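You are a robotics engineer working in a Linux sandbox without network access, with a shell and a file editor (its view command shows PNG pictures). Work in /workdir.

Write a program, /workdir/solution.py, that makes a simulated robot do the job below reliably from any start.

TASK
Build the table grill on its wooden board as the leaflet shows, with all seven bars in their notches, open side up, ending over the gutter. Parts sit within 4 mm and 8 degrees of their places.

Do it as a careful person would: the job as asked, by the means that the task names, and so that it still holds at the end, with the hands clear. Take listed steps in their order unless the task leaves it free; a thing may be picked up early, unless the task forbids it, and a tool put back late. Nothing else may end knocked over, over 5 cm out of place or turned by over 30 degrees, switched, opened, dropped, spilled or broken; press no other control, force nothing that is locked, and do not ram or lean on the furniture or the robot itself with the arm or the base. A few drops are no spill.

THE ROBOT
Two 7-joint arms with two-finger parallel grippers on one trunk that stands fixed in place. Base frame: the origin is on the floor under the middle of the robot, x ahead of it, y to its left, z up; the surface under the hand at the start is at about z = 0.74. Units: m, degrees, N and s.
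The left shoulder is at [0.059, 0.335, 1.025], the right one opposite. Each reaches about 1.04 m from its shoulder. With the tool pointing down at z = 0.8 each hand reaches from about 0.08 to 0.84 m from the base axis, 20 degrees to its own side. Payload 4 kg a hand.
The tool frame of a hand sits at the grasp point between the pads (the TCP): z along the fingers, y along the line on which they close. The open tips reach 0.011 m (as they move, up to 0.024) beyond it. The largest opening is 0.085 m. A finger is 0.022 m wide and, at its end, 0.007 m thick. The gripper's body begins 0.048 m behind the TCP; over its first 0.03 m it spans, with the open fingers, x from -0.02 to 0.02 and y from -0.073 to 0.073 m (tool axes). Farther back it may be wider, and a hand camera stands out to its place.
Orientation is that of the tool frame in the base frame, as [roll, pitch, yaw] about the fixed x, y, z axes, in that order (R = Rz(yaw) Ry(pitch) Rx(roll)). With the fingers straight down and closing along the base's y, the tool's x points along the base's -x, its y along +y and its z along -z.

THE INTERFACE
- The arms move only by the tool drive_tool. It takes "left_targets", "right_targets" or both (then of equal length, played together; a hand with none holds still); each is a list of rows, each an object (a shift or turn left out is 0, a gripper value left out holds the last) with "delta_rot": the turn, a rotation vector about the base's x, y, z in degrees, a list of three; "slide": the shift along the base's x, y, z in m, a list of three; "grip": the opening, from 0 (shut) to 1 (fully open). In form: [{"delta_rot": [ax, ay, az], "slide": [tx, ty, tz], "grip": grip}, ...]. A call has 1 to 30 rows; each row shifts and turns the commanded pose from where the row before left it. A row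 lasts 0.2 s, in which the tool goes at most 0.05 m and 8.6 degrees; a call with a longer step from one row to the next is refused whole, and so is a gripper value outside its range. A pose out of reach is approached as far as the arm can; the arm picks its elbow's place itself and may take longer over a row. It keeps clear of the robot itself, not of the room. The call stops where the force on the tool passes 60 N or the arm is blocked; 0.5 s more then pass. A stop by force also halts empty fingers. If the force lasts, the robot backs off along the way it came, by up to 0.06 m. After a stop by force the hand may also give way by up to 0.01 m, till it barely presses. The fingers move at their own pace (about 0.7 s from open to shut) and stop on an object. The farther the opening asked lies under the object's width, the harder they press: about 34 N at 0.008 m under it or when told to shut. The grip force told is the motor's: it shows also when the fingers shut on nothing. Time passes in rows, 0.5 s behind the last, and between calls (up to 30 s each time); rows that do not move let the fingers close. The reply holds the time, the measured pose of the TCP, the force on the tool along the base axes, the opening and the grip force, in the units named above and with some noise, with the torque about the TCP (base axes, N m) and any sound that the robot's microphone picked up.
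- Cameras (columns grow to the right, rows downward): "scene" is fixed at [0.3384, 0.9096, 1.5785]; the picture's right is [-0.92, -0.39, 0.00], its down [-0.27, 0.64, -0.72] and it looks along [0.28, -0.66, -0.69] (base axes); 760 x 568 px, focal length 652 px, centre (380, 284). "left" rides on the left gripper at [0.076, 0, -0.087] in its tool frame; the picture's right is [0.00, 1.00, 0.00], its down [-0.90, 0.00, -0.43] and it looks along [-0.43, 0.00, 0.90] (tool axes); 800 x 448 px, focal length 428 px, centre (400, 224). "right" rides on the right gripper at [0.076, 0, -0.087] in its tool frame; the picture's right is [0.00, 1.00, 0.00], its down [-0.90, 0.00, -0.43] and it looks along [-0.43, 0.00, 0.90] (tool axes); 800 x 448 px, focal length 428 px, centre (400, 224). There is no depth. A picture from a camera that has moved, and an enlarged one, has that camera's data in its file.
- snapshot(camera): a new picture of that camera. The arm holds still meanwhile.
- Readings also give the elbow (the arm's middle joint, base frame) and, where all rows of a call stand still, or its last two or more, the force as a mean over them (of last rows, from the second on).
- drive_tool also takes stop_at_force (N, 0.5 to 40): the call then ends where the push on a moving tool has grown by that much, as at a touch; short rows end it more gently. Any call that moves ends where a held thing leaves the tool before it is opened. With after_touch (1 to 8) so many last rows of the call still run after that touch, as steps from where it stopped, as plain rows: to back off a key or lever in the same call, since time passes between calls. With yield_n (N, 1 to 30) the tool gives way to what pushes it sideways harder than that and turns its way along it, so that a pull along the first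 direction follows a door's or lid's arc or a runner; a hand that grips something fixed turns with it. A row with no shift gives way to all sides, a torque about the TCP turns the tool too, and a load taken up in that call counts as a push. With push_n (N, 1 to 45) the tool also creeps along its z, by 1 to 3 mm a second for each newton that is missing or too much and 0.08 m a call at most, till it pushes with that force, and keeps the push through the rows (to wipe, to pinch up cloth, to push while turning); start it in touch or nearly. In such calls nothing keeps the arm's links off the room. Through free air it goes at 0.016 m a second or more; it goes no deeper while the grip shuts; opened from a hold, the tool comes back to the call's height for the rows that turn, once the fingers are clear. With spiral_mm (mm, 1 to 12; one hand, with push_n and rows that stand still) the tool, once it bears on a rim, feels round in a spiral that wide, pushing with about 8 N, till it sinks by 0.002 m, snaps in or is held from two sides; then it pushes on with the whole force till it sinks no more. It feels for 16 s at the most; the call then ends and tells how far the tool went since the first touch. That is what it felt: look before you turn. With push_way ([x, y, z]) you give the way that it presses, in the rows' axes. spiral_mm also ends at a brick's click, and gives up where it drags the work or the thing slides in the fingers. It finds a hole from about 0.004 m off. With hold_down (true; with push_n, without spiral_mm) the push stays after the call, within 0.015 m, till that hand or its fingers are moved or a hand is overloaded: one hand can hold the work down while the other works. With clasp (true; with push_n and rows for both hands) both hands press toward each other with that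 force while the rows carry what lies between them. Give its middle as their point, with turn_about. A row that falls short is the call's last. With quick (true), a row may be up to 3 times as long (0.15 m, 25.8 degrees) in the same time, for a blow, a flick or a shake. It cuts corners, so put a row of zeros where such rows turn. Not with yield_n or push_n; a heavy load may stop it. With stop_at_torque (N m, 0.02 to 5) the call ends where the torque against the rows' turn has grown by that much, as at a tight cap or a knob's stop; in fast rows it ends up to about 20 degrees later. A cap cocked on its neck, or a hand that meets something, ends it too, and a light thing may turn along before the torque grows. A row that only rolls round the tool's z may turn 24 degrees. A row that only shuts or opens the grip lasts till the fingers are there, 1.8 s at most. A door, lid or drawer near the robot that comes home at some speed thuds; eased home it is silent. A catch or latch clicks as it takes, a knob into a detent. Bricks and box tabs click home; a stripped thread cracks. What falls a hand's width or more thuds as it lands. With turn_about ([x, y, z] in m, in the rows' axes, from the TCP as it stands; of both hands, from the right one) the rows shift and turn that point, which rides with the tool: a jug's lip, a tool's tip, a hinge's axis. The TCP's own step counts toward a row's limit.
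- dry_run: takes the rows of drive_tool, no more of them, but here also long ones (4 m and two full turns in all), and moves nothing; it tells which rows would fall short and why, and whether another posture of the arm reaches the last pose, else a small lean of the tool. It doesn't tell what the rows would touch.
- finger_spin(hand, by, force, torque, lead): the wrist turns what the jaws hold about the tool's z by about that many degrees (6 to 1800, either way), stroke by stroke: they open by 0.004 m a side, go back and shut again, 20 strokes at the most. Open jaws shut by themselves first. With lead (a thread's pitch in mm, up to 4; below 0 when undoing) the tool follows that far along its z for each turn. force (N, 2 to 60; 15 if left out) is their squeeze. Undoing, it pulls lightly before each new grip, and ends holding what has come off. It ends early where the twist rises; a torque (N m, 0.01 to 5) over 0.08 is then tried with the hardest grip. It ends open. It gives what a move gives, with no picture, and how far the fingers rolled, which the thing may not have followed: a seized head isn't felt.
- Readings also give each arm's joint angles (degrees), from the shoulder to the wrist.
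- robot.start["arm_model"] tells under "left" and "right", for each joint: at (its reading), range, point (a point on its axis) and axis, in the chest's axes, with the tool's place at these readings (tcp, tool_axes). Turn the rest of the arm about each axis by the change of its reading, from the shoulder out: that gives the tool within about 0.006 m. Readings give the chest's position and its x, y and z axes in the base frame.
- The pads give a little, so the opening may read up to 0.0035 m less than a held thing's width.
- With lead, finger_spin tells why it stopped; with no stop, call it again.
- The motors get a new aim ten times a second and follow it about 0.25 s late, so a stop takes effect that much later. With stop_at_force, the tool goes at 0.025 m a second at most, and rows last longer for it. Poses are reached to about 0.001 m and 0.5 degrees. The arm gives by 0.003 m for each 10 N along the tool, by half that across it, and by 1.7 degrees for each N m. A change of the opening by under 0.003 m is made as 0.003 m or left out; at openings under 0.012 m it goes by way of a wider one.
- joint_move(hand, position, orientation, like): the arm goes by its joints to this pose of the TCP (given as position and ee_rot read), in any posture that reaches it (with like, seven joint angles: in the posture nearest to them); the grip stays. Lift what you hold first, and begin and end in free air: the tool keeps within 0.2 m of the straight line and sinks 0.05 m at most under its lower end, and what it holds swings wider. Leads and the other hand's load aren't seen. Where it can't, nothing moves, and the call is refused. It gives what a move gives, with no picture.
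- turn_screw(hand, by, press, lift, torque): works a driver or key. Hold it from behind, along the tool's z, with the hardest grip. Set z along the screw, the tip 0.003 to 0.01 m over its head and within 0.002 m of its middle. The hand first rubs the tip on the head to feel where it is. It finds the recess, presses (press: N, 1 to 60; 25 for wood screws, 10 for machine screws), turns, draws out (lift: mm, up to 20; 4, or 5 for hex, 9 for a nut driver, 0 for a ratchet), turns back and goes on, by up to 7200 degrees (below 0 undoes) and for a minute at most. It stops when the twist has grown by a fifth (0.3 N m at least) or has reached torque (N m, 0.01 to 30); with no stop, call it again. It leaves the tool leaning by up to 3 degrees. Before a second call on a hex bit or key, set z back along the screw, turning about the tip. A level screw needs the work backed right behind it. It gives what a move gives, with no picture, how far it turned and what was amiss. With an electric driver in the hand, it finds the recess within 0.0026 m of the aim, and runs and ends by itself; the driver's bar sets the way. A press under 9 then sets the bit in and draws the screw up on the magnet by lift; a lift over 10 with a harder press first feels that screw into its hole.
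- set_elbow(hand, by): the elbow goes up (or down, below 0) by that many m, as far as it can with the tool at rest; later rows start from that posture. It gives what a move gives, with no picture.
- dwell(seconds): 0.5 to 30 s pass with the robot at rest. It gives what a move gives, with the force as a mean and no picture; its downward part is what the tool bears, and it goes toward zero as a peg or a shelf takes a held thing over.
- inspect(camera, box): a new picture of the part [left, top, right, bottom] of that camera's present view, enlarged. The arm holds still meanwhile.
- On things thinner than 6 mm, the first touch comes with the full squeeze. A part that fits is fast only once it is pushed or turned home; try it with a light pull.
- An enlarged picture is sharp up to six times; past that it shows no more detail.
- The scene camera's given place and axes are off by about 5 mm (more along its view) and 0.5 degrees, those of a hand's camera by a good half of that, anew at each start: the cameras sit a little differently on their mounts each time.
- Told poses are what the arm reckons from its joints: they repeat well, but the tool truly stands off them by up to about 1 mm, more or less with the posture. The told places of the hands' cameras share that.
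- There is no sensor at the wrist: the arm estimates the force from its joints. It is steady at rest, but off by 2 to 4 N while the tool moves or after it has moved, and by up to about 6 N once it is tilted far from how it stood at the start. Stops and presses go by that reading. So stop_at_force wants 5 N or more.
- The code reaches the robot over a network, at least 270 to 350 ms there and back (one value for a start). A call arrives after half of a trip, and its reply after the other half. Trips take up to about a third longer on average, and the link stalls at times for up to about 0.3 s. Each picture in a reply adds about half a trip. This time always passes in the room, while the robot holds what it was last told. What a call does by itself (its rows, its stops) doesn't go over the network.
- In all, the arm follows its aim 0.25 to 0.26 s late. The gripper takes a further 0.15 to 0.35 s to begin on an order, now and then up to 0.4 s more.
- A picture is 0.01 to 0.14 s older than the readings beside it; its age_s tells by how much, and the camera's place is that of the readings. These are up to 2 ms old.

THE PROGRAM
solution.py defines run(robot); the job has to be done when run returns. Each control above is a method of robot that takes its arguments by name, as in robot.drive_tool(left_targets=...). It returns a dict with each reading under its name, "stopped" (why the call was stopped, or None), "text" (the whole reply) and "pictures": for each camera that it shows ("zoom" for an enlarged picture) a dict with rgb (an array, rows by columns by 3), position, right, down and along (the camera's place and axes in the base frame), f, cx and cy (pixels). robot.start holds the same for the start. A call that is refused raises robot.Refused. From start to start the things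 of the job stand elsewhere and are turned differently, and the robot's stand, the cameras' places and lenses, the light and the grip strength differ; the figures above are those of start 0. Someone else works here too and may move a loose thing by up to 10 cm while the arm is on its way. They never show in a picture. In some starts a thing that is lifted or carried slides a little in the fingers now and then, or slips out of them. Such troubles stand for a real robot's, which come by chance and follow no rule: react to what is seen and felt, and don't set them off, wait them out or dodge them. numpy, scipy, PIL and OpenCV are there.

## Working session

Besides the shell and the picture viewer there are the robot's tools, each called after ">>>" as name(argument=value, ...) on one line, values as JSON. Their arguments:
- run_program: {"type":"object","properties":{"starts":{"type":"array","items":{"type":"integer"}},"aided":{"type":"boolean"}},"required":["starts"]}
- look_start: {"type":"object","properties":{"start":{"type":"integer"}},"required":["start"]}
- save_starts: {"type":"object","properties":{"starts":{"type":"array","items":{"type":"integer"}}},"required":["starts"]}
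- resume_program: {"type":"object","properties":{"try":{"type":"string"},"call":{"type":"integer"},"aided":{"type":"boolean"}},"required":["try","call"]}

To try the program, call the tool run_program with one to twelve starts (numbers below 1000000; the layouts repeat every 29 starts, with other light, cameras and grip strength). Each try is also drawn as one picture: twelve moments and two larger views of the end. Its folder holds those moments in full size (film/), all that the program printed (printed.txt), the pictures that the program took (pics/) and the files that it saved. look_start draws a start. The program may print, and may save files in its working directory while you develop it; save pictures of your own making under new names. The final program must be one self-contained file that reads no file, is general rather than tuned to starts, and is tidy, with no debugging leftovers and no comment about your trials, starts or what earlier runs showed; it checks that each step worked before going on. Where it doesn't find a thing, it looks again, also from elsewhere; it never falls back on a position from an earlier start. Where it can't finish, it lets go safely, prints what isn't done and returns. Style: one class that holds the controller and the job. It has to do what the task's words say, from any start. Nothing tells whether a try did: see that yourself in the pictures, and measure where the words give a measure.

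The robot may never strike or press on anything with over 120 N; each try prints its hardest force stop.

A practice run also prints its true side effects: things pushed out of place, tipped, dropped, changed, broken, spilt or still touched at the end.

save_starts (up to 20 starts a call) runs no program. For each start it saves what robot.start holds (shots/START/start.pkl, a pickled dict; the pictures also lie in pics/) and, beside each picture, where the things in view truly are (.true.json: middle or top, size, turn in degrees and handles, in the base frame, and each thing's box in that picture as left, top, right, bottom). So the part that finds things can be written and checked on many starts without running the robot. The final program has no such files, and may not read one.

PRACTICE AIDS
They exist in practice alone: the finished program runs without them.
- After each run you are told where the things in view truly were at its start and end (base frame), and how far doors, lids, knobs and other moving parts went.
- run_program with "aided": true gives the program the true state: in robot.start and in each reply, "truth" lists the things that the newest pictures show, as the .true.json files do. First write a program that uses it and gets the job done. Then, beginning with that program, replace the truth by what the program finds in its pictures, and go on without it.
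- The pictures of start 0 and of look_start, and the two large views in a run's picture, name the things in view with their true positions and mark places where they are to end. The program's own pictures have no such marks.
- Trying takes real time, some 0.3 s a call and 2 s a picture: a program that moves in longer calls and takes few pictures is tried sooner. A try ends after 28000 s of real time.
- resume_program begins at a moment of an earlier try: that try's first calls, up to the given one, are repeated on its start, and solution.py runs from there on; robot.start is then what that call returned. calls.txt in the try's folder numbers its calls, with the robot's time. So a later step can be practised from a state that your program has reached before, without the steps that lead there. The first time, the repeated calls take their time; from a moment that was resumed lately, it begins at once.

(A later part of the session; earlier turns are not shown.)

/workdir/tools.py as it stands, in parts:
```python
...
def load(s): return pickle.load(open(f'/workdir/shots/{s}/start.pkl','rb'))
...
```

```bash
cd /workdir && sed -n 330,640p src/p5_job.py
```

```text
        """The free seats for this kind in the order of filling; for the legs the farthest one first."""
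        seats = set(range(STEPS[kind])) - {thing.seat for thing in self.things if thing.kind == kind}
        return sorted(seats, key=lambda seat: -np.linalg.norm(self.seat_pose(kind, seat)[:2, 3]) if kind == "leg" else seat)

    def sits(self, part, seat, slack):
        """Whether a part is down in this seat, with none of its ends off by more than the slack (m)."""
        ends = ENDS[part.kind]
        gaps = min((carry(part.pose, ends) - carry(self.seat_pose(part.kind, seat) @ symmetry, ends)
                    for symmetry in SYMMETRIES[part.kind]), key=np.linalg.norm)
        return max(np.linalg.norm(gaps[:, :2], axis=1).max(), 0.8 * np.abs(gaps[:, 2]).max(), 1.3 * gaps[:, 2].mean()) < slack

    def take_as_seated(self, part, seat):
        """Counts a part to the grill. The fire pan keeps the play with which it stands on its legs."""
        pose = self.seat_pose(part.kind, seat)
        if part.kind == "pan":
            offset = inverse(pose) @ part.pose
            pose = pose @ shift(*offset[:2, 3]) @ turn("z", heading(offset))
        part.pose, part.seat, part.fallen = pose, seat, False

    def check_seat(self, hand, part, seat, lengthwise, skew=None):
        """Sees that a part lies in its seat; else it counts as fallen."""
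        part.pose, part.seat, part.fallen = self.seat_pose(part.kind, seat), None, True
        seen = self.gauge(hand, part, [spread(lengthwise, 1.5, 1, 1, 1, 1)], part.pose, False, skew)
        part.pose = seen.pose
        if seen.quality < 0.38 or not self.sits(part, seat, 0.0033):
            raise Trouble(f"the {part.kind} does not lie in its seat")
        self.take_as_seated(part, seat)

    def check_bars(self):
        """Looks at all the bars once more, from above."""
        middle = self.seat_pose("bar", 3)[:3, 3]
        hand = HANDS[int(middle[1] < 0)]
        self.park(OTHER[hand])
        for part in sorted((thing for thing in self.things if thing.kind == "bar"), key=lambda bar: bar.seat):
            if part.seat % 4 == 0:
                self.travel(hand, viewpoint(hand, self.seat_pose("bar", part.seat + 1)[:3, 3], 0.27, -UP, self.tool(hand)), 85)
            self.check_seat(hand, part, part.seat, 5)

    def ways_to_seat(self, kind, pose, things):
        leans = (0, -6, 6) if kind == "rail" else (0,)
        places = [(abs(lean) / 5, pose @ shift(z=0.012) @ turn("x", lean) @ shift(z=-0.012)) for lean in leans]
        return [ways_to_put(hand, kind, places, things) for hand in HANDS]

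    def plan_fetch(self, part, puts, later, bound):
        """The easiest way to lay a part on a free spot from which, with the later things built, it goes to its seat."""
        things, best = self.others(part), None
        takes = [ways_to_take(hand, part, things, 0.7 * self.setbacks) for hand in HANDS]
        for spot in itertools.islice(free_spots(part, things + later, self.area), 16):
            there = thing_at(part.kind, spot)
            onward = plan_move(there, [ways_to_take(hand, there, things + later) for hand in HANDS], puts, things + later, bound)
            plan = onward and plan_move(part, takes, [ways_to_put(hand, part.kind, [(0, spot)], things) for hand in HANDS],
                                        things, bound - onward.cost)
            if plan:
                best, bound, plan.seat = plan, plan.cost + onward.cost, None
                if onward.cost < 3:
                    break
        return best

    def plan_ahead(self):
        """A way to fetch a part that would be hard to get at once the fire pan stands on its legs."""
        pan = thing_at("pan", self.seat_pose("pan", 0))
        later = [pan, thing_at("gutter", pan.pose @ SEATS["gutter"][0])]
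        for part in self.loose("gutter") + self.loose("ember") + self.loose("bar"):
            if part.fetched or gap(SOLIDS[part.kind], part.pose, SOLIDS["board"], self.one("board").pose, 0.2) >= 0.2:
                continue
            part.fetched, built = True, later[:2 if part.kind == "bar" else 1]
            things = self.others(part, self.one("pan"))
            puts = self.ways_to_seat(part.kind, pan.pose @ SEATS[part.kind][STEPS[part.kind] // 2], built)
            hemmed = plan_move(part, [ways_to_take(hand, part, things + built) for hand in HANDS], puts, things + built, 20)
            if not hemmed or hemmed.cost > 3:
                plan = self.plan_fetch(part, puts, built, hemmed.cost - 1 if hemmed else 20)
                if plan:
                    return plan
        return None

    def choose(self, kind):
        """How to go on with a part of this kind: which one, with which hands and grasps, to its seat or nearer to it."""
        plan = self.plan_ahead() if kind == "pan" else None
        if plan:
            return plan
        seat = self.free_seats(kind)[0]
        pose = self.seat_pose(kind, seat)
        parts = sorted(self.loose(kind), key=lambda thing: np.linalg.norm((thing.pose - pose)[:2, 3]))
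        parts = [part for part in parts if part.fallen and any(
            gap(SOLIDS[kind], part.pose, SOLIDS[thing.kind], thing.pose) < 0.005 for thing in self.grill())] or parts
        ways = [(part, self.ways_to_seat(kind, pose, self.others(part))) for part in parts]
        for part, puts in ways:
            if not plan or plan.cost > 3:
                takes = [ways_to_take(hand, part, self.others(part), 0.7 * self.setbacks) for hand in HANDS]
                plan = plan_move(part, takes, puts, self.others(part), plan.cost if plan else 20) or plan
        if plan:
            plan.seat, plan.symmetry = seat, inverse(pose) @ plan.put.pose
        for part, puts in ways:
            if not plan or plan.seat is not None and plan.cost > 7:
                plan = self.plan_fetch(part, puts, [], plan.cost - 2 if plan else 25) or plan
        if not plan:
            raise Trouble(f"no {kind} can be found and reached")
        return plan

    # ------------------------------------------------------------ handling a part

    def check_hold(self, hold=None):
        hold = hold or self.hold
        if not max(hold.width - 4, 1.3) < self.opening(hold.hand) < hold.width + 3:
            raise Trouble(f"the {self.hold.part.kind} is not between the fingers")

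    def bring(self, pose):
        """Carries the held part to this pose."""
        self.travel(self.hold.hand, pose @ inverse(self.hold.held), hold=self.hold)
        self.check_hold()

    def size_up(self, part, take):
        """Looks at the whole part, and then from above the grasp; checks and corrects the part's pose."""
        hand, wide = take.hand, max(take.opening, 45)
        rise = next((z for z in np.arange(0.07, 0.2, 0.01) if room_for(shift(z=z) @ take.tool, wide, self.things) >= 0.012), 0.2)
        whole = viewpoint(hand, middle_of(part.kind, part.pose), 0.24 if part.kind == "leg" else 0.31, -UP, take.tool)
        views = []
        for pose, opening in ((whole, 85), (shift(z=rise) @ take.tool, wide)):
            self.travel(hand, pose, opening)
            views.append(self.look(hand))
        upright = part.kind == "leg" and abs(part.pose[2, 2]) > 0.9
        askew = spread(z=1.5, roll=1.5, pitch=1.5) * part.fallen
        seen = self.refit(views, part, spread(2.5, 2.5, yaw=0 if upright else 1.5) + askew)
        if seen.quality < 0.42 or seen.weakest < 0.2:
            raise Trouble(f"the {part.kind} is not where it was")
        part.pose = seen.pose
        if part.kind in FALL_ROLLS:
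            others = self.others(part)
            rival = likeliest(views, part.kind, rolled(part.kind, part.pose)[1:], others, spread(1, 2, 2, 5, 0.5, 0.5))[0]
            if rival.evidence > 1.2 * evidence(views, SHAPES[part.kind], part.pose, outlines(others)) + 30:
                part.fallen = True
                raise Trouble(f"the {part.kind} lies on another side")

    def pick(self, part, take):
        hand, grasp = take.hand, inverse(part.pose) @ take.tool
        self.park(OTHER[hand])
        self.size_up(part, take)
        goal = part.pose @ grasp
        self.grip(hand, take.opening)
        for rise in (0.04, 0):
            if self.move(hand, within_reach(hand, shift(z=rise) @ goal), 0.005, stop_at_force=10):
                raise Trouble(f"the hand met something on its way to the {part.kind}")
        self.settle(hand, goal)
        self.hold = SimpleNamespace(**vars(take), part=part, origin=goal @ take.held)
        self.grip(hand, 0)
        self.check_hold()
        self.move(hand, within_reach(hand, shift(z=0.03) @ self.tool(hand)), 0.008)
        self.check_hold()

    def lose_hold(self):
        """Notes that the held part has left the hand, and about where."""
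        hold, self.hold = self.hold, None
        hold.part.pose, hold.part.fallen = self.tool(hold.hand) @ hold.held, True

    def let_go(self, opening):
        hand = self.hold.hand
        self.lose_hold()
        self.grip(hand, opening)
        self.move(hand, within_reach(hand, shift(z=0.06) @ self.tool(hand)), 0.01)

    def set_down(self, pose, opening):
        """Lowers the held part to this pose until it touches, and lets go of it."""
        hold = self.hold
        self.bring(shift(z=0.03) @ pose)
        self.move(hold.hand, shift(z=-0.003) @ pose @ inverse(hold.held), 0.003, stop_at_force=7)
        self.let_go(opening)

    def receive(self, put):
        """Closes the other hand on the held part, with the grasp that it needs."""
        hold, hand = self.hold, put.hand
        part, tool = hold.part, self.tool(hold.hand)
        part.pose = tool @ hold.held
        self.travel(hand, part.pose @ inverse(put.held) @ shift(z=-0.08), max(put.width + 24, 45))
        seen = fit_pose([self.look(hand), self.look(hold.hand)], SHAPES[part.kind], part.pose, spread(3, 2, 3, 2, 4, 1.5),
                        pivot=tool @ shift(z=0.015))
        if seen.quality < 0.35:
            raise Trouble(f"the {part.kind} has shifted in the fingers")
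        goal = seen.pose @ inverse(put.held)
        self.move(hand, goal @ shift(z=-0.04), opening=put.width + 24)
        if self.move(hand, goal, 0.005, stop_at_force=8):
            raise Trouble(f"the hand met something on its way to the {part.kind}")
        self.settle(hand, goal)
        self.grip(hand, 0)
        self.check_hold(put)
        self.hold = SimpleNamespace(**vars(put), part=part, origin=None)

    def hand_over(self, meeting, put):
        self.bring(meeting)
        try:
            self.receive(put)
        finally:
            idle = OTHER[self.hold.hand] if self.hold else put.hand
            self.grip(idle, min(self.opening(idle) + 14, 85))
            self.move(idle, self.tool(idle) @ shift(z=-0.07), 0.01)
            self.park(idle)

    def spot_for(self, hold):
        """A pose on the table at which the held part can be left."""
        part, things = hold.part, self.others(hold.part)
        part.pose = self.tool(hold.hand) @ hold.held
        for spot in itertools.islice(free_spots(part, things, self.area), 40):
            tools = spot @ SYMMETRIES[part.kind] @ inverse(hold.held)
            for tool in tools[strain(hold.hand, tools) < 2]:
                if room_for(tool, hold.width + 12, things) > 0.005 and lowest(gripper_shape(round(hold.width)), tool) > TABLE:
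                    return tool @ hold.held
        return shift(z=TABLE + 0.01 - lowest(SOLIDS[part.kind], spot)) @ spot

    def back_off(self):
        """Sets down a part that is still held, and takes both hands up."""
        hold = self.hold
        if hold:
            opening = max(hold.opening, self.opening(hold.hand) + 6)
            if hold.origin is not None and self.off(hold.hand, hold.origin @ inverse(hold.held)) < 5:
                self.let_go(opening)
            else:
                hold.width = self.opening(hold.hand)
                self.set_down(self.spot_for(hold) if hold.origin is None or hold.part.fallen else hold.origin, opening)
        for hand in HANDS:
            if self.tool(hand)[2, 3] < TABLE + 0.22:
                self.move(hand, within_reach(hand, shift(z=0.06) @ self.tool(hand)), 0.01)

    def measure(self, plan, sigma, fresh=False):
        """Measures the held part; gives the tool's pose that would put it in its seat."""
        hold, part, tool = self.hold, plan.part, self.tool(self.hold.hand)
        self.check_hold()
        part.pose = tool @ hold.held
        seen = self.gauge(hold.hand, part, [sigma, spread(5, 0.4, 5, 1.5, 8, 1)], tool @ shift(z=0.015), True,
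                          None if fresh else self.skew)
        if seen.quality < 0.2:
            raise Trouble(f"the {part.kind} has shifted in the fingers")
        hold.held, part.pose, self.skew = inverse(tool) @ seen.skew @ seen.pose, seen.pose, seen.skew
        return seen.skew @ self.seat_pose(part.kind, plan.seat) @ plan.symmetry @ inverse(hold.held)

    def place(self, plan):
        hand, part = self.hold.hand, plan.part
        seat = self.seat_pose(part.kind, plan.seat)
        aside = shift(*seat[:3, 1] * (-0.003 if part.kind == "gutter" else 0))
        self.bring(shift(z=0.05) @ aside @ seat @ plan.symmetry)
        for nudge in np.array(((0, 0), (0, 0), (1, 0), (-1, 0), (0, 1), (0, -1))) * PLAY[part.kind] * MM:
            goal = aside @ self.measure(plan, spread(1.2, 0.4, 1, 1.5, 1.5, 0.7), True)
            if self.move(hand, shift(z=ENTRY[part.kind] + 0.003) @ goal, 0.005, stop_at_force=10):
                raise Trouble(f"the {part.kind} met something on its way to the seat")
            goal = shift(*seat[:3, :2] @ nudge) @ self.measure(plan, spread(0.7, 0.3, 0.5, 1, 0.7, 0.5))
            self.settle(hand, shift(z=self.tool(hand)[2, 3] - goal[2, 3]) @ goal)
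            self.stroke(hand, goal[2, 3] - 0.003, 0.002, stop_at_force=7)
            goal = self.measure(plan, spread(0.7, 0.3, 0.7, 1, 1.8, 0.5))
            if self.sits(part, plan.seat, 0.0032):
                break
            self.stroke(hand, goal[2, 3] + 0.05, 0.01)
        else:
            raise Trouble(f"the {part.kind} does not go into its seat")
        self.let_go(plan.put.opening)
        self.check_seat(hand, part, plan.seat, 1.5, self.skew)

    def carry_out(self, plan):
        self.pick(plan.part, plan.take)
        if plan.meeting is not None:
            self.hand_over(plan.meeting, plan.put)
        if plan.seat is None:
            self.set_down(plan.put.pose, plan.put.opening)
            plan.part.pose, plan.part.fallen = plan.put.pose, False
        else:
            self.place(plan)

    def to_do(self):
        """The parts that are not in their seats yet, in the leaflet's order."""
        seated = [thing.kind for thing in self.grill()]
        return [kind for kind, count in STEPS.items() for _ in range(count - seated.count(kind))]

    def finish(self):
        """Lets go of whatever is still held, takes the hands aside and tells what is left to do."""
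        with suppress(Trouble, self.robot.Refused):
            self.back_off()
        with suppress(Trouble, self.robot.Refused):
            if self.hold:
                self.stroke(self.hold.hand, TABLE, 0.005, stop_at_force=7)
                self.let_go(self.opening(self.hold.hand) + 12)
        for hand in HANDS if self.things else ():
            with suppress(Trouble, self.robot.Refused):
                self.park(hand)
        if self.to_do():
            print("not done:", ", ".join(self.to_do()))

    def run(self):
        least = len(self.to_do())
        while self.setbacks < 8:
            try:
                self.back_off()
                self.survey()
                while self.to_do():
                    self.carry_out(self.choose(self.to_do()[0]))
                    if len(self.to_do()) < least:
                        least, self.setbacks = len(self.to_do()), 0
                if self.setbacks < 3:
                    self.check_bars()
                break
            except (Trouble, self.robot.Refused):
                self.setbacks += 1
        self.finish()


def run(robot):
    GrillBuilder(robot).run()
```

```bash
cd /workdir && cat tmp/debug.py tmp/drops.py build.sh ed.py lg sm.py
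```

```text
# ================= development only
import pickle, time, traceback, functools
_log = open('log.txt', 'w'); _B = [None]; _n = [0]; _depth = [0]
np.set_printoptions(suppress=True, linewidth=200, precision=2)
def L(*a):
    print('%6.1f' % _B[0].state['clock'], ' ' * _depth[0], *a, file=_log, flush=True)
def F(T): return '[%.1f %.1f %.1f|%.1f %.1f %.1f]' % (*(T[:3, 3] * 1000), *Rotation.from_matrix(T[:3, :3]).as_euler('xyz', degrees=True))
def X6(x): return '(%.1f %.1f %.1f|%.1f %.1f %.1f)' % (*(x[:3] * 1000), *np.degrees(x[3:6]))
def _overlay(view, items, name):
    im = (255 * (view.rgb / 255.) ** 0.7).astype(np.uint8).copy()
    for shape, pose, blockers, col in items:
        P = inverse(view.eye) @ pose; idx, n, w = visible_edges(view, shape, P, blockers)
        px = np.rint(project(view, carry(P, shape.points[idx]))).astype(int)
        im[px[:, 1], px[:, 0]] = col
    cv2.imwrite(name, im[..., ::-1], [cv2.IMWRITE_JPEG_QUALITY, 92])
_truths = []; _quiet = []
_NAMES = dict(board='grill board', leg='grill leg', pan='fire pan', ember='ember pan', gutter='gutter', rail='notched', bar='channel bar')
def _true(kind, pose):
    if not _truths or kind not in _NAMES: return ''
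    P = carry(pose, SHAPES[kind].hull); c = carry(pose, (SHAPES[kind].low + SHAPES[kind].high) / 2)
    T = [t for _, ts in _truths[-2:] for t in ts if _NAMES[kind] in t['name']]
    if not T: return 'TRUE?'
    t = min(T, key=lambda t: np.linalg.norm(t['centre'] - c))
    return 'TRUE(%.0f %.0f %.0f h%.0f)' % (*(1000 * (t['centre'] - c)), 1000 * (np.ptp(t['foot_top_z']) - np.ptp(P[:, 2])))
class _Spy:
    def __init__(s, robot): s.r = robot
    def __getattr__(s, k):
        f = getattr(s.r, k)
        if k not in ('snapshot', 'inspect'): return f
        def g(**a):
            r = f(**a)
            if r.get('truth'): _truths.append((_B[0].state['clock'], r['truth']))
            return r
        return g
_fit_pose = fit_pose
def fit_pose(views, shape, pose, sigma, blockers=(), pivot=None, search=True):
    r = _fit_pose(views, shape, pose, sigma, blockers, pivot, search)
    if len(views) <= 3 and _B[0] and not _quiet:
        _n[0] += 1; kind = [k for k, s in SHAPES.items() if s is shape][0]
        L('fit#%d' % _n[0], kind, 'q %.2f w %.2f' % (r.quality, r.weakest), X6(r.step), F(r.pose), _true(kind, r.pose))
        for k, v in enumerate(views):
            _overlay(v, [(SHAPES[t.kind], t.pose, outlines([o for o in _B[0].things if o is not t]), (0, 200, 255)) for t in _B[0].things if t.kind in ('board', 'pan') and t.kind != kind] + [(shape, r.pose, blockers, (0, 255, 0))], 'f%03d_%d.jpg' % (_n[0], k))
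    return r
_fit_on_grill = fit_on_grill
def fit_on_grill(views, bases, shape, pose, sigma, pivot, blockers, held, fresh):
    r = _fit_on_grill(views, bases, shape, pose, sigma, pivot, blockers, held, fresh)
    _n[0] += 1; name = lambda sh: [k for k, s in SHAPES.items() if s is sh][0]
    L('fit#%d' % _n[0], name(shape), 'held' if held else 'free', 'q %.2f w %.2f base %.2f' % (r.quality, r.weakest, r.base_quality), X6(r.step), _true(name(shape), r.pose), 'own', X6(r.step[6:]), 'far', X6(r.step[12:]), '%.1f' % (r.step[18] * 1000), F(r.pose))
    for k, (v, e) in enumerate(zip(views, (r.error, r.far_error))):
        w = SimpleNamespace(**vars(v)); w.eye = e @ v.eye
        _overlay(w, [(b, p, [(shape, r.pose)] + [o for o in blockers if o[1] is not p], (0, 200, 255)) for b, p in bases] + [(shape, r.pose, blockers, (0, 255, 0))], 'f%03d_%d.jpg' % (_n[0], k))
    pickle.dump(dict(views=[dict(rgb=v.rgb, f=v.f, cx=v.centre[0] + .5, cy=v.centre[1] + .5, eye=v.eye, tool=v.tool, hand=v.hand, opening=v.opening, other=v.blockers[0][1] if v.hand == 'right' else v.blockers[1][1]) for v in views], bases=[(name(b), p) for b, p in bases], kind=name(shape), pose=pose, sigma=sigma, pivot=pivot, blockers=[(name(b), p) for b, p in blockers], held=held, fresh=fresh), open('g%03d.pkl' % _n[0], 'wb'))
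    return r
def _wrap(name, after=None, before=None):
    f = getattr(GrillBuilder, name, None)
    if f is None: return
    def g(self, *a, **k):
        _B[0] = self
        if before: before(self, *a, **k)
        _depth[0] += 1; t = time.process_time()
        try: r = f(self, *a, **k)
        except Trouble as e:
            if not getattr(e, 'seen', 0): e.seen = 1; L('TROUBLE in', name, ':', e); print('%.0f' % self.state['clock'], 'TROUBLE', name, str(e)[:110])
            raise
        finally: _depth[0] -= 1
        self.cpu = time.process_time() - t
        if after: after(self, r, *a, **k)
        return r
    setattr(GrillBuilder, name, g)
def _drive(s, r, paths, opening=None, **o):
    for h, p in paths.items():
        e = '' if not p else 'n%d err %s' % (len(p), X6(np.r_[(s.tool(h) - p[-1])[:3, 3], DEG * rotation_between(p[-1], s.tool(h))]))
        L('drive', h[0], F(s.tool(h)), e, 'w %.1f' % s.opening(h), 'F', np.array(s.state[h + '_force']), *o.values(), ('STOP ' + s.state['stopped'][:(16 if 'as was asked' in s.state['stopped'] else 300)]) if r else '', ('q %s' % np.round(s.state[h + '_joint angles']).astype(int)) if len(p) > 8 else '', 'SHORT:' + s.state['text'][:300] if 'short' in s.state['text'] else '', [l for l in s.state['text'].split('\n') if 'sound' in l.lower() or 'hear' in l.lower()] or '')
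_wrap('drive', _drive)
for _m in ('check_hold', 'gauge', 'settle', 'travel', 'find_grill'): _wrap(_m)
def _things(s, r=None, *a, **k):
    for t in s.things: L('  thing', t.kind, F(t.pose), t.seat, '%.2f' % getattr(t, 'score', 0))
    L('mounts', [F(m @ inverse(MOUNT)) for m in s.mounts.values()], 'cpu %.1f' % s.cpu)
for _m in ('first_survey', 'survey'): _wrap(_m, _things, lambda s, *a, **k: L('SURVEY'))
def _plan(s, p, *a, **k):
    L('PLAN', p.part.kind, 'cost %.1f seat' % p.cost, p.seat, 'part', F(p.part.pose), 'take', p.take.hand, F(p.take.tool), p.take.width, p.take.opening, 'put', p.put.hand, F(p.put.tool), p.put.opening, 'meet', p.meeting is not None and F(p.meeting), 'held', F(p.take.held), 'cpu %.1f' % s.cpu)
_wrap('choose', _plan)
def _dump(v): return dict(rgb=v.rgb, f=v.f, cx=v.centre[0] + .5, cy=v.centre[1] + .5, eye=v.eye, tool=v.tool, hand=v.hand, opening=v.opening, other=v.blockers[0][1] if v.hand == 'right' else v.blockers[1][1])
_last = {}
_wrap('tour', lambda s, r: _last.update(views=r))
def _keep(s, r):
    _last['n'] = _last.get('n', 0) + 1
    pickle.dump(dict(views=[_dump(v) for v in _last['views']], things=s.things, area=s.area, mounts=s.mounts, truths=_truths[-8:]), open('s%02d.pkl' % _last['n'], 'wb'))
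_wrap('survey', _keep)
_wrap('anchor', lambda s, r, views, *a, **k: L('anchor q', r, F(s.one('board').pose), [F(inverse(v.tool) @ v.correction @ v.tool) for v in views]))
_wrap('measure', lambda s, r, plan, *a, **k: L('held', F(s.hold.held), 'goal', F(r) if r is not None else None))
_wrap('sits', lambda s, r, part, seat, slack: np.linalg.norm((s.seat_pose(part.kind, seat) - part.pose)[:3, 3]) < .02 and L('MISFIT', part.kind, r, F(inverse(s.seat_pose(part.kind, seat)) @ part.pose)))
_find_fallen = find_fallen
def find_fallen(views, kind, things, around, guesses):
    t = time.process_time(); r = _find_fallen(views, kind, things, around, guesses); _n[0] += 1
    msg = 'HUNT#%d %s ev %.0f q %.2f w %.2f %s %s' % (_n[0], kind, r.evidence, r.quality, r.weakest, F(r.pose), _true(kind, r.pose)); L(msg, 'around', around * 1000, 'cpu %.1f' % (time.process_time() - t))
    for k, v in enumerate(views): _overlay(v, [(SHAPES[kind], r.pose, outlines(things), (0, 255, 0))], 'f%03d_%d.jpg' % (_n[0], k))
    pickle.dump(dict(views=[_dump(v) for v in views], kind=kind, things=things, around=around, guesses=guesses, result=r, truths=_truths[-4:]), open('h%03d.pkl' % _n[0], 'wb'))
    return r
_likeliest = likeliest
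def likeliest(views, kind, poses, things, sigma):
    _quiet.append(1); r = _likeliest(views, kind, poses, things, sigma); _quiet.pop()
    if len(views) == 2:
        b = _B[0]; part = [t for t in b.things if all(t is not o for o in things)][0]
        L('RIVAL own %.0f' % evidence(views, SHAPES[kind], part.pose, outlines(things)), ' '.join('%.0f@%.0f' % (s.evidence, Rotation.from_matrix((inverse(part.pose) @ s.pose)[:3, :3]).as_euler('xyz', degrees=True)[0]) for s in r[:3]))
        pickle.dump(dict(views=[_dump(v) for v in views], kind=kind, things=things, pose=part.pose), open('u%03d.pkl' % _n[0], 'wb'))
    return r
for _m in ('pick', 'place', 'park', 'back_off', 'set_down', 'hand_over', 'check_bars', 'hunt', 'finish'): _wrap(_m, None, lambda s, *a, _m=_m, **k: L(_m.upper()))
def run(robot):
    b = _B[0] = GrillBuilder(_Spy(robot))
    try: TEST(b) if 'TEST' in globals() else b.run()
    except Exception: traceback.print_exc(limit=-3); L(traceback.format_exc())
    print('end', b.state['clock'], 'seated', sum(t.seat is not None for t in b.things))
    pickle.dump(dict(things=b.things, mounts=b.mounts, area=b.area, truths=_truths), open('world.pkl', 'wb'))
_rng = np.random.default_rng(int(time.time() * 1000) % 100000)
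_drv = GrillBuilder.drive; _armed = [None]; _done = set()
CHANCE = dict(leg=.3, pan=.35, ember=.5, gutter=.6, rail=.45, bar=.45)
_place = GrillBuilder.place
def _place2(s, plan):
    key = (plan.part.kind, plan.seat)
    if key not in _done:
        _done.add(key)
        if _rng.random() < CHANCE[plan.part.kind]: _armed[0] = min(_rng.random() * 1.25, 1)
    return _place(s, plan)
def _drive2(s, paths, opening=None, **o):
    if _armed[0] is not None and s.hold and len(paths.get(s.hold.hand, ())) > 3:
        h = s.hold.hand; path = paths[h]; k = max(int(_armed[0] * len(path)), 1); _armed[0] = None
        _drv(s, {h: path[:k]}); L('TEST DROP', s.hold.part.kind, F(s.tool(h) @ s.hold.held), k, len(path)); print('%.0f' % s.state['clock'], 'DROP', s.hold.part.kind, k, len(path))
        w = s.opening(h); _drv(s, {h: []}, w + 5); _drv(s, {h: []}, w + 14); return _drv(s, {h: []}, 0)
    return _drv(s, paths, opening, **o)
GrillBuilder.place = _place2; GrillBuilder.drive = _drive2
#!/bin/bash
# build.sh [final | extra.py]
cd /workdir
if [ "$1" = final ]; then cat src/p*.py > solution.py; else cat src/p*.py tmp/debug.py $1 > solution.py; fi
python3 -m py_compile solution.py && wc -l solution.py
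def sub(f,*pairs):
    p=open(f).read()
    for a,b in pairs:
        assert p.count(a)==1,(f,p.count(a),a)
        p=p.replace(a,b)
    open(f,'w').write(p)
def between(f,a,b,new):
    p=open(f).read(); i=p.index(a); j=p.index(b,i); open(f,'w').write(p[:i]+new+p[j:])
#!/bin/bash
# lg RUN START T0 T1 [width]
awk -v a=$3 -v b=$4 '$1>=a && $1<=b' /workdir/runs/$1_start$2/log.txt | grep -v " thing \|mounts" | sed 's/  */ /g; s/ own (.*//; s/-0\.0/0/g; s/\.0\b//g' | cut -c1-${5:-210}
import sys,re,glob
run=sys.argv[1]
for s in sys.argv[2:]:
    out=[]
    for l in open(f'/workdir/runs/{run}_start{s}/log.txt'):
        t=l[:6].strip()
        if ' PLAN ' in l:
            m=re.search(r'PLAN (\w+) cost ([\d.]+) seat (\w+) part \[(\S+) (\S+) (\S+)\|(\S+) (\S+) (\S+)\] take (\w).* put (\w).* meet (\S)',l)
            k,c,seat,x,y,z,r,p,yw,a,b,mt=m.groups()
            odd='' if abs(float(r))<5 and abs(float(p))<5 else '<%s,%s>'%(r[:-2],p[:-2])
            out.append(f"{t[:-2]}:{k}{seat if seat!='None' else 'F'}{odd}{a.upper()}{'='+b.upper() if mt=='[' else ''}{float(c):.0f}")
        elif 'TROUBLE' in l: out.append(f"[{t[:-2]} {l.split(':',1)[1].strip()[:60]}]")
        elif 'MISFIT' in l: pass
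    print(s,' '.join(out))
```

```bash
cd /workdir && python3 sm.py 017 58 60 61 63 64 69 | cut -c1-700; grep -n "HUNT$\|HUNT " runs/017_start63/log.txt | head; cat > tmp/t30.py <<'E'
import pickle,numpy as np
from scipy.spatial.transform import Rotation
np.set_printoptions(suppress=True,precision=4)
for s in (0,3,7,12):
    st=pickle.load(open(f'shots/{s}/start.pkl','rb'))
    for h in ('left','right'):
        p=st['pictures'][h];R=Rotation.from_euler('xyz',st[h+'_ee_rot'],degrees=True).as_matrix()
        print(s,h,R.T@(np.array(p['position'])-st[h+'_position']),R.T@p['along'],p.get('age_s'),[k for k in p if k!='rgb'] if s==0 else '')
E
./py tmp/t30.py
```

```text
58 21:leg3L0 79:leg1L0 133:leg2R0 179:leg0L0 222:pan0L1 273:ember0L1 319:gutter0R5 [337 the gutter lies on another side] [378 no gutter can be found and reached] [443 no gutter can be found and reached] [506 no gutter can be found and reached] [575 no gutter can be found and reached] [640 no gutter can be found and reached] [705 no gutter can be found and reached] [769 no gutter can be found and reached]
60 21:leg3R0 81:leg1R0 [106 the fingers are empty] 140:leg2R0 196:leg0R0 [233 the fingers are empty] [235 stopped in row 3 (right hand): the held thing left the tool;] 297:leg0L0 340:barFR2 401:pan0L0 451:ember0L1 [480 the fingers are empty] [556 a part is missing] 607:ember0L1 674:gutter0L4 [700 the fingers are empty] 736:gutter0<-92,0>L=R9 [787 the hand met something on its way to the gutter] 826:gutter0<-87,-0>L=R9 [882 the gutter is not between the fingers] [927 no gutter can be found and reached] 991:gutter0<87,-0>L=R8 [1045 the gutter is not between the fingers] 1087:gutter0<-87,-0>L=R10 [1142 the gutter is not between the fingers] 1181:gutter0<-88,-0>L=R9 [1237 the gutter is not betwe
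61 22:leg3R0 84:leg1L0 [116 the fingers are empty] [185 a part is missing] [253 a part is missing] 320:leg1L0 359:leg2<-8,89>L3 [400 no leg can be found and reached] [452 a part is missing] [506 a part is missing] [557 no leg can be found and reached] [609 no leg can be found and reached] [661 no leg can be found and reached] [714 no leg can be found and reached] [768 no leg can be found and reached]
63 21:leg3R0 [67 the fingers are empty] 103:leg3R0 156:leg1L0 [167 the right hand does not get to its place] 189:leg1L0 [211 the right hand does not get to its place] 235:leg1L0 [256 the right hand does not get to its place] 278:leg1L1 [298 the right hand does not get to its place] 319:leg1L1 [341 the right hand does not get to its place] 361:leg1L0 [383 the right hand does not get to its place] 405:leg1L0 [426 the right hand does not get to its place] 448:leg1L0 [471 the right hand does not get to its place] [481 the right hand does not get to its place]
64 22:leg1L0 83:leg3R0 [113 the fingers are empty] 153:leg3R1 207:leg0L0 [237 the fingers are empty] 272:leg0L0 324:leg2L0 [351 the fingers are empty] 389:gutterFL7 [421 the gutter lies on another side] 460:pan0L0 528:ember0L1 [553 the fingers are empty] 610:ember0L1 [665 no gutter can be found and reached] [712 no gutter can be found and reached] [776 no gutter can be found and reached] [835 no gutter can be found and reached] [897 no gutter can be found and reached] [957 no gutter can be found and reached] [1019 no gutter can be found and reached] [1082 no gutter can be found and reached]
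69 21:leg3R0 [69 the fingers are empty] 111:leg3R0 166:leg1L0 209:leg2R0 256:leg0R0 298:gutterFR5 [313 the gutter lies on another side] 357:pan0L1 435:ember0L1 [464 the fingers are empty] [533 no gutter can be found and reached] [597 no gutter can be found and reached] [659 no gutter can be found and reached] [725 no gutter can be found and reached] [788 no gutter can be found and reached] [851 no gutter can be found and reached] [914 no gutter can be found and reached]
63:  85.1    HUNT
0 left [ 0.0758 -0.0005 -0.0853] [-0.4302 -0.0022  0.9027] 0.043 ['position', 'right', 'down', 'along', 'f', 'cx', 'cy', 'age_s']
0 right [ 0.0765 -0.0007 -0.087 ] [-0.4309 -0.0015  0.9023] 0.053 ['position', 'right', 'down', 'along', 'f', 'cx', 'cy', 'age_s']
3 left [ 0.076   0.0007 -0.0854] [-0.4308  0.001   0.9024] 0.033 
3 right [ 0.0761  0.0002 -0.0867] [-0.4311  0.001   0.9023] 0.025 
7 left [ 0.0759 -0.0002 -0.0853] [-0.4295  0.0009  0.903 ] 0.098 
7 right [ 0.0765 -0.0003 -0.0867] [-0.4301  0.0007  0.9028] 0.085 
12 left [ 0.0767  0.0003 -0.0858] [-0.4312 -0.0002  0.9023] 0.022 
12 right [ 0.0762  0.0002 -0.087 ] [-0.4315 -0.0006  0.9021] 0.047 
```

```bash
cd /workdir && ./lg 017 63 84 170 230 | grep -v "fit#" | cut -c1-200 | head -50; ./lg 017 61 320 460 200 | grep -v "drive" | head -40
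```

```text
 85.1 drive l [589.6 140.2 1055.3|180 -0.3 -0.3] n5 err (-0.4 0.2 0.3|0 -0.3 -0.3) w 85.2 F [-0.3 -0.8 -1.4] 
 85.1 drive r [590.4 -419.9 1055.2|180 -0.4 0] n5 err (0.4 0.1 0.2|0 -0.4 0) w 85.2 F [ 3. -0.2 0.3] 
 85.1 HUNT
 85.1 PARK
 90.8 drive l [537.7 393.8 1152.5|164 22.8 83.9] n14 err (0.1 0.8 0.5|-0.2 0 0.2) w 85.2 F [-0.2 -2.4 -1.1] q [ 2 21 42 72 -41 95 -51] 
 93.9 drive r [674.7 -96.6 976.6|177.7 -13.3 20.4] n10 err (-1 0 0|-0.2 0.3 -0.1) w 85.2 F [1.9 0.7 0.4] q [ 9 45 -30 59 27 68 -16] 
 96.7 drive r [592.3 -49.1 958.3|155 -19.8 49] n5 err (0 -0.2 0.9|0.3 0 0.1) w 85.2 F [3.8 0. 1.5] 
 99.9 drive r [561 -176 942.3|172.9 -48.6 45.4] n5 err (-0.4 -0.2 -0.6|-0.4 0 0) w 85.2 F [ 2.8 -0.9 2.5] 
 103.8 drive r [686.3 -210.2 952.5|-153.2 -26.8 26.8] n5 err (0.9 -0.1 -0.9|0 0 -0.4) w 85.2 F [ 2.7 -0.1 1.9] 
 103.8 HUNT#2 leg ev 79 q 0.52 w 0.49 [661.9 -109.9 771.6|0.1 0.1 0] TRUE(0 1 0 h-0) around [ 663.3 -110.17 746.42] cpu 3.1
 103.8 PLAN leg cost 0.2 seat 3 part [661.9 -109.9 771.6|0.1 0.1 0] take right [662 -111.7 789.8|-179.9 -10.1 90] 19 39 put right [691.5 -53.1 802.2|180 -10 19.6] 31 meet False held [-1.4 0 18.3|180 1
 103.8 PICK
 103.8 PARK
 122.3 drive r [656.2 -140.7 901.3|-179.8 -25.4 80.2] n7 err (-0.3 0 0.9|0 0.2 0.3) w 85.2 F [ 2. -0.2 0.9] 
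 124.7 drive r [662 -110.9 860.3|180 -10.3 89.8] n3 err (0 0.8 0.5|0.2 -0.1 -0.2) w 45.2 F [ 1.3 -0.7 1.2] 
 127 drive r [661.9 -111.2 860.4|179.8 -9.9 89.8] w 39.2 F [ 2.7 -1. 0.8] 
 129.5 drive r [662.7 -112.1 829.2|-179.8 -10.3 89.8] n7 err (-0.3 -0.7 -0.3|0.4 0.2 -0.2) w 39.2 F [ 1.4 -0.3 1.3] 10 
 132.2 drive r [663.1 -111 788.7|180 -10 90.1] n8 err (0.1 0.4 -0.8|0.1 0 0.1) w 39.2 F [ 2.4 -0.1 0.2] 10 
 133.6 drive r [663.1 -111.1 788.9|179.7 -9.5 90.2] w 18.8 F [ 3.2 -0.4 0.7] 
 135.5 drive r [663.1 -111 819.5|179.8 -9.6 90.2] n4 err (0 0.1 0.6|0.1 0.1 0) w 18.8 F [ 2.2 -0.3 0.1] 
 135.5 PLACE
 139.2 drive r [691.6 -52.3 850.7|179.8 -10.2 20] n13 err (0.1 0.8 -1.5|-0.1 -0.3 0.4) w 18.8 F [ 1.6 -0.1 -0.7] q [ 41 58 42 58 141 -65 -164] 
 139.2 held [-1.1 0 17|179.6 9.9 179.9] goal [692.1 -53.5 800.2|179.6 -9.8 19.7]
 143.7 drive r [692.6 -54.5 816.1|179.7 -9.7 19.5] n8 err (0.5 -1 0.9|0.1 0.1 -0.1) w 18.8 F [ 2.6 -1.4 0.5] 10 
 143.7 held [-1.2 0 17.3|179.5 9.7 179.9] goal [692.2 -53.6 800.6|179.5 -9.5 19.7]
 146.8 drive r [692.4 -53.6 815.8|179.7 -9.7 19.5] n1 err (-0.2 0 -0.3|0 0 0) w 18.8 F [ 2.3 -1.6 0.8] 
 150 drive r [692.8 -53.3 800.9|179.7 -9.7 19.5] n10 err (0.4 0.3 3.3|0 0 0) w 18.8 F [ 1.7 -0.9 3.9] 7 q [ 41 62 41 59 139 -61 -163] 
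 150 held [-1.3 0 17.2|179.5 10.1 179.9] goal [692 -53.7 800.5|179.5 -9.9 19.7]
 150 MISFIT leg True [-0.3 0.8 0.4|-0.2 -0.2 -75.1]
 153.6 drive r [692.8 -53.3 800.8|179.7 -9.7 19.5] w 30.8 F [ 2.8 -0.3 0.9] 
 156.1 drive r [692.6 -53.3 858.8|179.7 -9.8 19.5] n7 err (-0.2 0 -2|0 -0.1 0) w 31.2 F [ 2.4 1.2 -0.2] 
 156.1 MISFIT leg True [-0.3 0.6 -0.1|0.2 0.2 0]
 156.1 PLAN leg cost 0 seat 1 part [645.1 249.5 772|0 0 0.2] take left [645.1 249.5 790.4|180 0 -89.8] 19 39 put left [676.7 156.1 802.4|180 0 -55.4] 31 meet False held [0 0 18.4|180 0 180] cpu 0
 156.1 PICK
 156.1 PARK
 161.2 drive r [623.1 -160.4 994.2|-164.1 -4.7 -27.5] n17 err (85.1 138.7 -157.8|-23.5 -16 55.1) w 84.8 F [ 3.5 -1.5 1.6] q [ 47 71 114 79 88 -114 -176] SHORT:clock: 161.2
 164 drive r [621.9 -161.4 996.3|-163.9 -4.4 -27.6] n9 err (83.9 137.7 -155.7|-23.1 -15.9 55) w 84.8 F [ 1.9 -0.7 2.1] q [ 48 69 112 79 90 -112 -175] SHORT:clock: 164
 166.5 drive r [620.3 -161.5 997.2|-163.9 -4.4 -28.1] n9 err (82.3 137.6 -154.8|-23.2 -15.8 54.5) w 84.8 F [2.7 1.7 1.9] q [ 49 66 107 79 95 -108 -176] SHORT:clock: 166.5
 167.8 TROUBLE in travel : the right hand does not get to its place
 167.8 BACK_OFF
 167.8 SURVEY
 320.3 HUNT#12 leg ev 0 q 0.00 w 0.00 [560 -113.9 784|0 0 -89.4] TRUE(120 1 0 h0) around [676.54 170.64 743.67] cpu 3.1
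 320.3 PLAN leg cost 0.5 seat 1 part [493.4 130.3 772|0 0 0.1] take left [491.8 129.4 790.2|180 -10 30.1] 19 39 put left [676.9 98.9 802.2|-180 -10 -59.4] 31 meet False held [-1.4 0 18.3|180 10 180] c
 320.3 PICK
 320.3 PARK
 329.5 fit#13 leg q 0.73 w 0.71 (0.5 0.2 0|0 0 0) [493.9 130.6 772|0 0 0.1] TRUE(0 -2 0 h0)
 340.3 PLACE
 344.5 fit#14 leg held q 0.79 w 0.70 base 0.77 (-0.1 0 -0.2|-0.1 -0.5 0) TRUE(1 -1 0 h-0)
 344.5 held [-1.6 0 18.1|-179.9 10.5 -180] goal [677.6 98.8 801.5|-179.8 -10.4 -59.5]
 349 fit#15 leg held q 0.70 w 0.65 base 0.77 (0 0 0|0.1 0 0) TRUE(-0 -1 0 h1)
 349 held [-1.5 0 18.1|-180 10.4 -180] goal [677.3 98.8 801.6|-179.9 -10.4 -59.5]
 353.7 fit#16 leg held q 0.73 w 0.68 base 0.77 (-0.2 0 0.3|0.1 0.3 0) TRUE(-0 -2 0 h-0)
 353.7 held [-1.7 -0.1 18.4|180 10.1 180] goal [677.5 98.5 802|180 -10.1 -59.5]
 353.7 MISFIT leg True [-0.3 -0.1 -0.1|-0.3 0 -149.9]
 359.7 fit#17 leg free q 0.63 w 0.56 base 0.77 (-0.2 -0.1 0.2|-0.1 0 0) TRUE(-0 -1 -0 h-0)
 359.7 MISFIT leg True [-0.2 -0.1 0.2|-0.1 0 0]
 359.7 PLAN leg cost 2.8 seat 2 part [676.5 170.5 749.3|-8.6 89.6 87.8] take left [674 193.1 767.8|-179.9 -34.6 -83.7] 19 39 put left [569 -97.7 806.8|-180 55 60.5] 31 meet False held [8.2 0 28.1|180 
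 359.7 PICK
 359.7 PARK
 366.3 fit#18 leg q 0.57 w 0.50 (-0.2 0.3 -1.6|1.6 0.2 0.2) [676.3 170.8 747.7|-1.1 88.1 95.5] TRUE(1 -2 2 h-1)
 377.7 PLACE
 384.4 fit#19 leg held q 0.63 w 0.57 base 0.71 (0.7 0 -0.1|0.1 1.8 0) TRUE(0 -1 -1 h1)
 384.4 held [9.3 -0.1 27.8|179.8 -56.8 -179.9] goal [569.5 -98 806.5|-180 56.8 60.6]
 389 fit#20 leg held q 0.70 w 0.68 base 0.74 (0 0 0|0 0.1 0) TRUE(-1 -0 -0 h-0)
 389 held [9.3 0 27.8|179.7 -56.8 -179.8] goal [569.5 -98.1 806.7|179.9 56.9 60.5]
 393.9 fit#21 leg held q 0.66 w 0.61 base 0.77 (-0.1 0 0.1|0 0.3 0) TRUE(-0 -0 0 h-0)
 393.9 held [9.2 0 27.8|179.8 -57.1 -179.9] goal [569.6 -98 806.6|180 57.2 60.5]
 393.9 MISFIT leg True [0.7 -0.3 0|0 0 -30.1]
 400.1 fit#22 leg free q 0.64 w 0.61 base 0.74 (0.3 -0.1 0|0.2 -0.1 0) TRUE(-1 -1 -0 h-0)
 400.1 MISFIT leg True [0.3 -0.1 0|0.2 -0.1 0]
 400.1 TROUBLE in choose : no leg can be found and reached
 400.1 BACK_OFF
 404 SURVEY
 420.1 HUNT
 420.1 PARK
 452.9 HUNT#23 leg ev -37 q 0.23 w 0.12 [611.9 280.2 750.3|-2.2 85.8 70.6] TRUE(66 -184 34 h42) around [676.54 170.64 741.57] cpu 3.2
 452.9 TROUBLE in survey : a part is missing
 452.9 BACK_OFF
 452.9 SURVEY
```

```bash
cd /workdir && cat dev.py | head -70; ls runs/01[567]_start*/s*.pkl | sed 's/runs.//; s/_start/:/; s/.pkl//' | tr '\n' ' '; grep -h -o " q \[[^]]*\]" runs/016_start*/log.txt runs/015_start*/log.txt | tr -d '[]q' | awk '{a=$5<0?-$5:$5; if (a>85 || $6<15) print $5,$6}' | tr '\n' ';' | cut -c1-900
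```

```text
import glob,time
from tools import *
_src=''.join(open(f).read() for f in sorted(glob.glob('/workdir/src/p*.py')))
open('/workdir/tmp/lib.py','w').write(_src)
import sys; sys.path.insert(0,'/workdir/tmp')
from lib import *
def overlay(view,items,scale=1,crop=None,g=0.7,blockers=()):
    im=cv2.resize(gam(view.rgb,g),None,fx=scale,fy=scale,interpolation=cv2.INTER_CUBIC); allp=[]
    for k,(shape,pose) in enumerate(items):
        P=inverse(view.eye)@pose; idx,n,w=visible_edges(view,shape,P,[it for j,it in enumerate(items) if j!=k]+list(blockers))
        px=(project(view,carry(P,shape.points[idx]))+.5)*scale-.5; allp.append(px)
        for p,ww in zip(np.rint(px).astype(int),w): cv2.circle(im,(int(p[0]),int(p[1])),int(scale>=3),(0,255,0) if ww>.55 else (255,0,255),-1)
    if crop is not None:
        px=np.vstack(allp)
        if len(px):
            lo=np.maximum(px.min(0)-crop,0).astype(int); hi=(px.max(0)+crop).astype(int); im=im[lo[1]:hi[1],lo[0]:hi[0]]
    return im
def fmt(T): 
    return '[%.1f %.1f %.1f | %.2f %.2f %.2f]'%(*(T[:3,3]*1000),*Rot.from_matrix(T[:3,:3]).as_euler('xyz',degrees=True))
def oldview(v,C=None,c=None): return make_view(v,frame(v['cc'] if c is None else c,v['Cc'] if C is None else C))
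KIND={'wooden grill board':'board','steel grill leg':'leg','black fire pan':'pan','brown ember pan':'ember','brass grease gutter':'gutter','notched rail':'rail','steel channel bar':'bar'}
def true_things(s):
    out=[]
    for t in truth(s):
        k=KIND[t['name']]; c=np.array(t['centre']); T=turn('z',t['yaw']+(90 if k=='bar' else 0)); T[:3,3]=c
        if k=='leg':
            if c[2]<0.76: T=T@turn('y',90)
        else: T[2,3]=t['foot_top_z'][0]
        if k=='pan': T=T@shift(0,0.016,0)
        out.append((k,T))
    return out
def survey_views(run,tags=('start','survey')):
    L=pickle.load(open(f'/workdir/runs/{run}/views.pkl','rb')); out=[]
    for h in HANDS:
        Vs=[v for v in L if v['h']==h and v['tag'] in tags]; views=[make_view(v,MOUNT) for v in Vs]; P=np.eye(4)
        for search in (True,False):
            terms=[(v,pads_shape(round(w['w'],1))[0],lambda x:inverse(MOUNT)@P@twist(x),[(pads_shape(round(w['w'],1))[1],P)]) for v,w in zip(views[:3 if search else 9],Vs)]
            P=P@twist(fit(terms,spread(4,3,4,.2,.15,.2),search))
        for v,w in zip(views,Vs): v.eye=w['tool']@inverse(P)@MOUNT; v.blockers=[(gripper_shape(round(w['w']),False),w['tool'])]; v.hand=h; v.tool=w['tool']
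        out+=views
    return out
def rundir(r): return sorted(glob.glob('/workdir/runs/'+r+'*'))[-1]
def load_gauge(r,n):
    G=SimpleNamespace(**pickle.load(open(rundir(r)+'/g%03d.pkl'%n,'rb'))); V=[]
    for k,d in enumerate(G.views):
        v=make_view(d,d['eye']); v.tool,v.hand,v.opening=d['tool'],d['hand'],d['opening']
        v.blockers=[(gripper_shape(round(d['opening']),False),d['tool']),(gripper_shape(round(G.views[1-k]['opening'])),d['other'])]; V.append(v)
    G.views=V; G.blockers=[(SHAPES[k],p) for k,p in G.blockers]
    G.bases=[next(b for b in G.blockers if b[0] is SHAPES[k]) for k,p in G.bases]; return G
def X6(x): return '(%.1f %.1f %.1f|%.1f %.1f %.1f)' % (*(x[:3] * 1000), *np.degrees(x[3:6]))
def moved(v,e): w=SimpleNamespace(**vars(v)); w.eye=e@v.eye; return w
def plan_view(items,x0=.3,x1=1.0,y0=-.65,y1=.65,k=900):
    """items: (shape,pose,colour); top view, x up, y left"""
    im=np.full((int((x1-x0)*k),int((y1-y0)*k),3),255,np.uint8)
    for sh,pose,col in items:
        o=im.copy()
        for pc in sh.pieces:
            P=carry(pose,pc); q=np.c_[(y1-P[:,1])*k,(x1-P[:,0])*k]; H=cv2.convexHull(np.rint(q).astype(np.int32)); cv2.fillConvexPoly(o,H,col); cv2.polylines(o,[H],True,(0,0,0))
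        im=cv2.addWeighted(im,.5,o,.5,0)
    return im
def solids(things): return [(SOLIDS[t.kind],t.pose,(200,120,60) if t.kind in('board','block','rack') else (120,120,120)) for t in things]
def silhouette(view,shape,pose,im,scale=1,col=(0,255,0)):
    for pc in shape.pieces:
        P=carry(inverse(view.eye)@pose,pc)
        if P[:,2].min()>.02: cv2.polylines(im,[cv2.convexHull(np.rint((project(view,P)+.5)*scale-.5).astype(np.int32))],True,col)
    return im
def undump(d):
    v=make_view(d,d['eye']); v.tool,v.hand,v.opening=d['tool'],d['hand'],d['opening']
    v.blockers=[(gripper_shape(round(d['opening']),False),d['tool']),(gripper_shape(85),d['other'])]; return v
def load_survey(r,n=1):
015:10/s01 015:10/s02 015:10/s03 015:12/s01 015:12/s02 015:12/s03 015:12/s04 015:12/s05 015:2/s01 015:2/s02 015:2/s03 015:2/s04 015:2/s05 015:3/s01 015:3/s02 015:3/s03 015:3/s04 015:3/s05 015:4/s01 015:4/s02 015:4/s03 015:4/s04 015:5/s01 015:5/s02 015:5/s03 015:5/s04 015:5/s05 015:8/s01 015:8/s02 015:8/s03 015:8/s04 015:8/s05 015:9/s01 015:9/s02 015:9/s03 015:9/s04 015:9/s05 015:9/s06 015:9/s07 016:29/s01 016:32/s01 016:32/s02 016:34/s01 016:34/s02 016:34/s03 016:34/s04 016:34/s05 016:35/s01 016:36/s01 016:36/s02 016:36/s03 016:38/s01 016:38/s02 016:40/s01 016:40/s02 016:40/s03 016:40/s04 017:58/s01 017:58/s02 017:58/s03 017:58/s04 017:58/s05 017:58/s06 017:58/s07 017:58/s08 017:60/s01 017:60/s02 017:60/s03 017:60/s04 017:60/s05 017:60/s06 017:60/s07 017:60/s08 017:60/s09 017:60/s10 017:60/s11 017:61/s01 017:61/s02 017:61/s03 017:61/s04 017:61/s05 017:61/s06 017:61/s07 017:63/s01 017:63/s02 017:63/s03 017:63/s04 017:63/s05 017:63/s06 017:63/s07 017:63/s08 017:63/s09 017:64/s01 017:64/s02 017:64/s03 017:64/s04 017:64/s05 017:64/s06 017:64/s07 017:64/s08 017:64/s09 017:64/s10 017:64/s11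 017:64/s12 017:64/s13 017:69/s01 017:69/s02 017:69/s03 017:69/s04 017:69/s05 017:69/s06 017:69/s07 017:69/s08 017:69/s09 017:69/s10 -37 -26;-34 -32;-36 -25;-33 -30;-32 -24;-30 -30;
```

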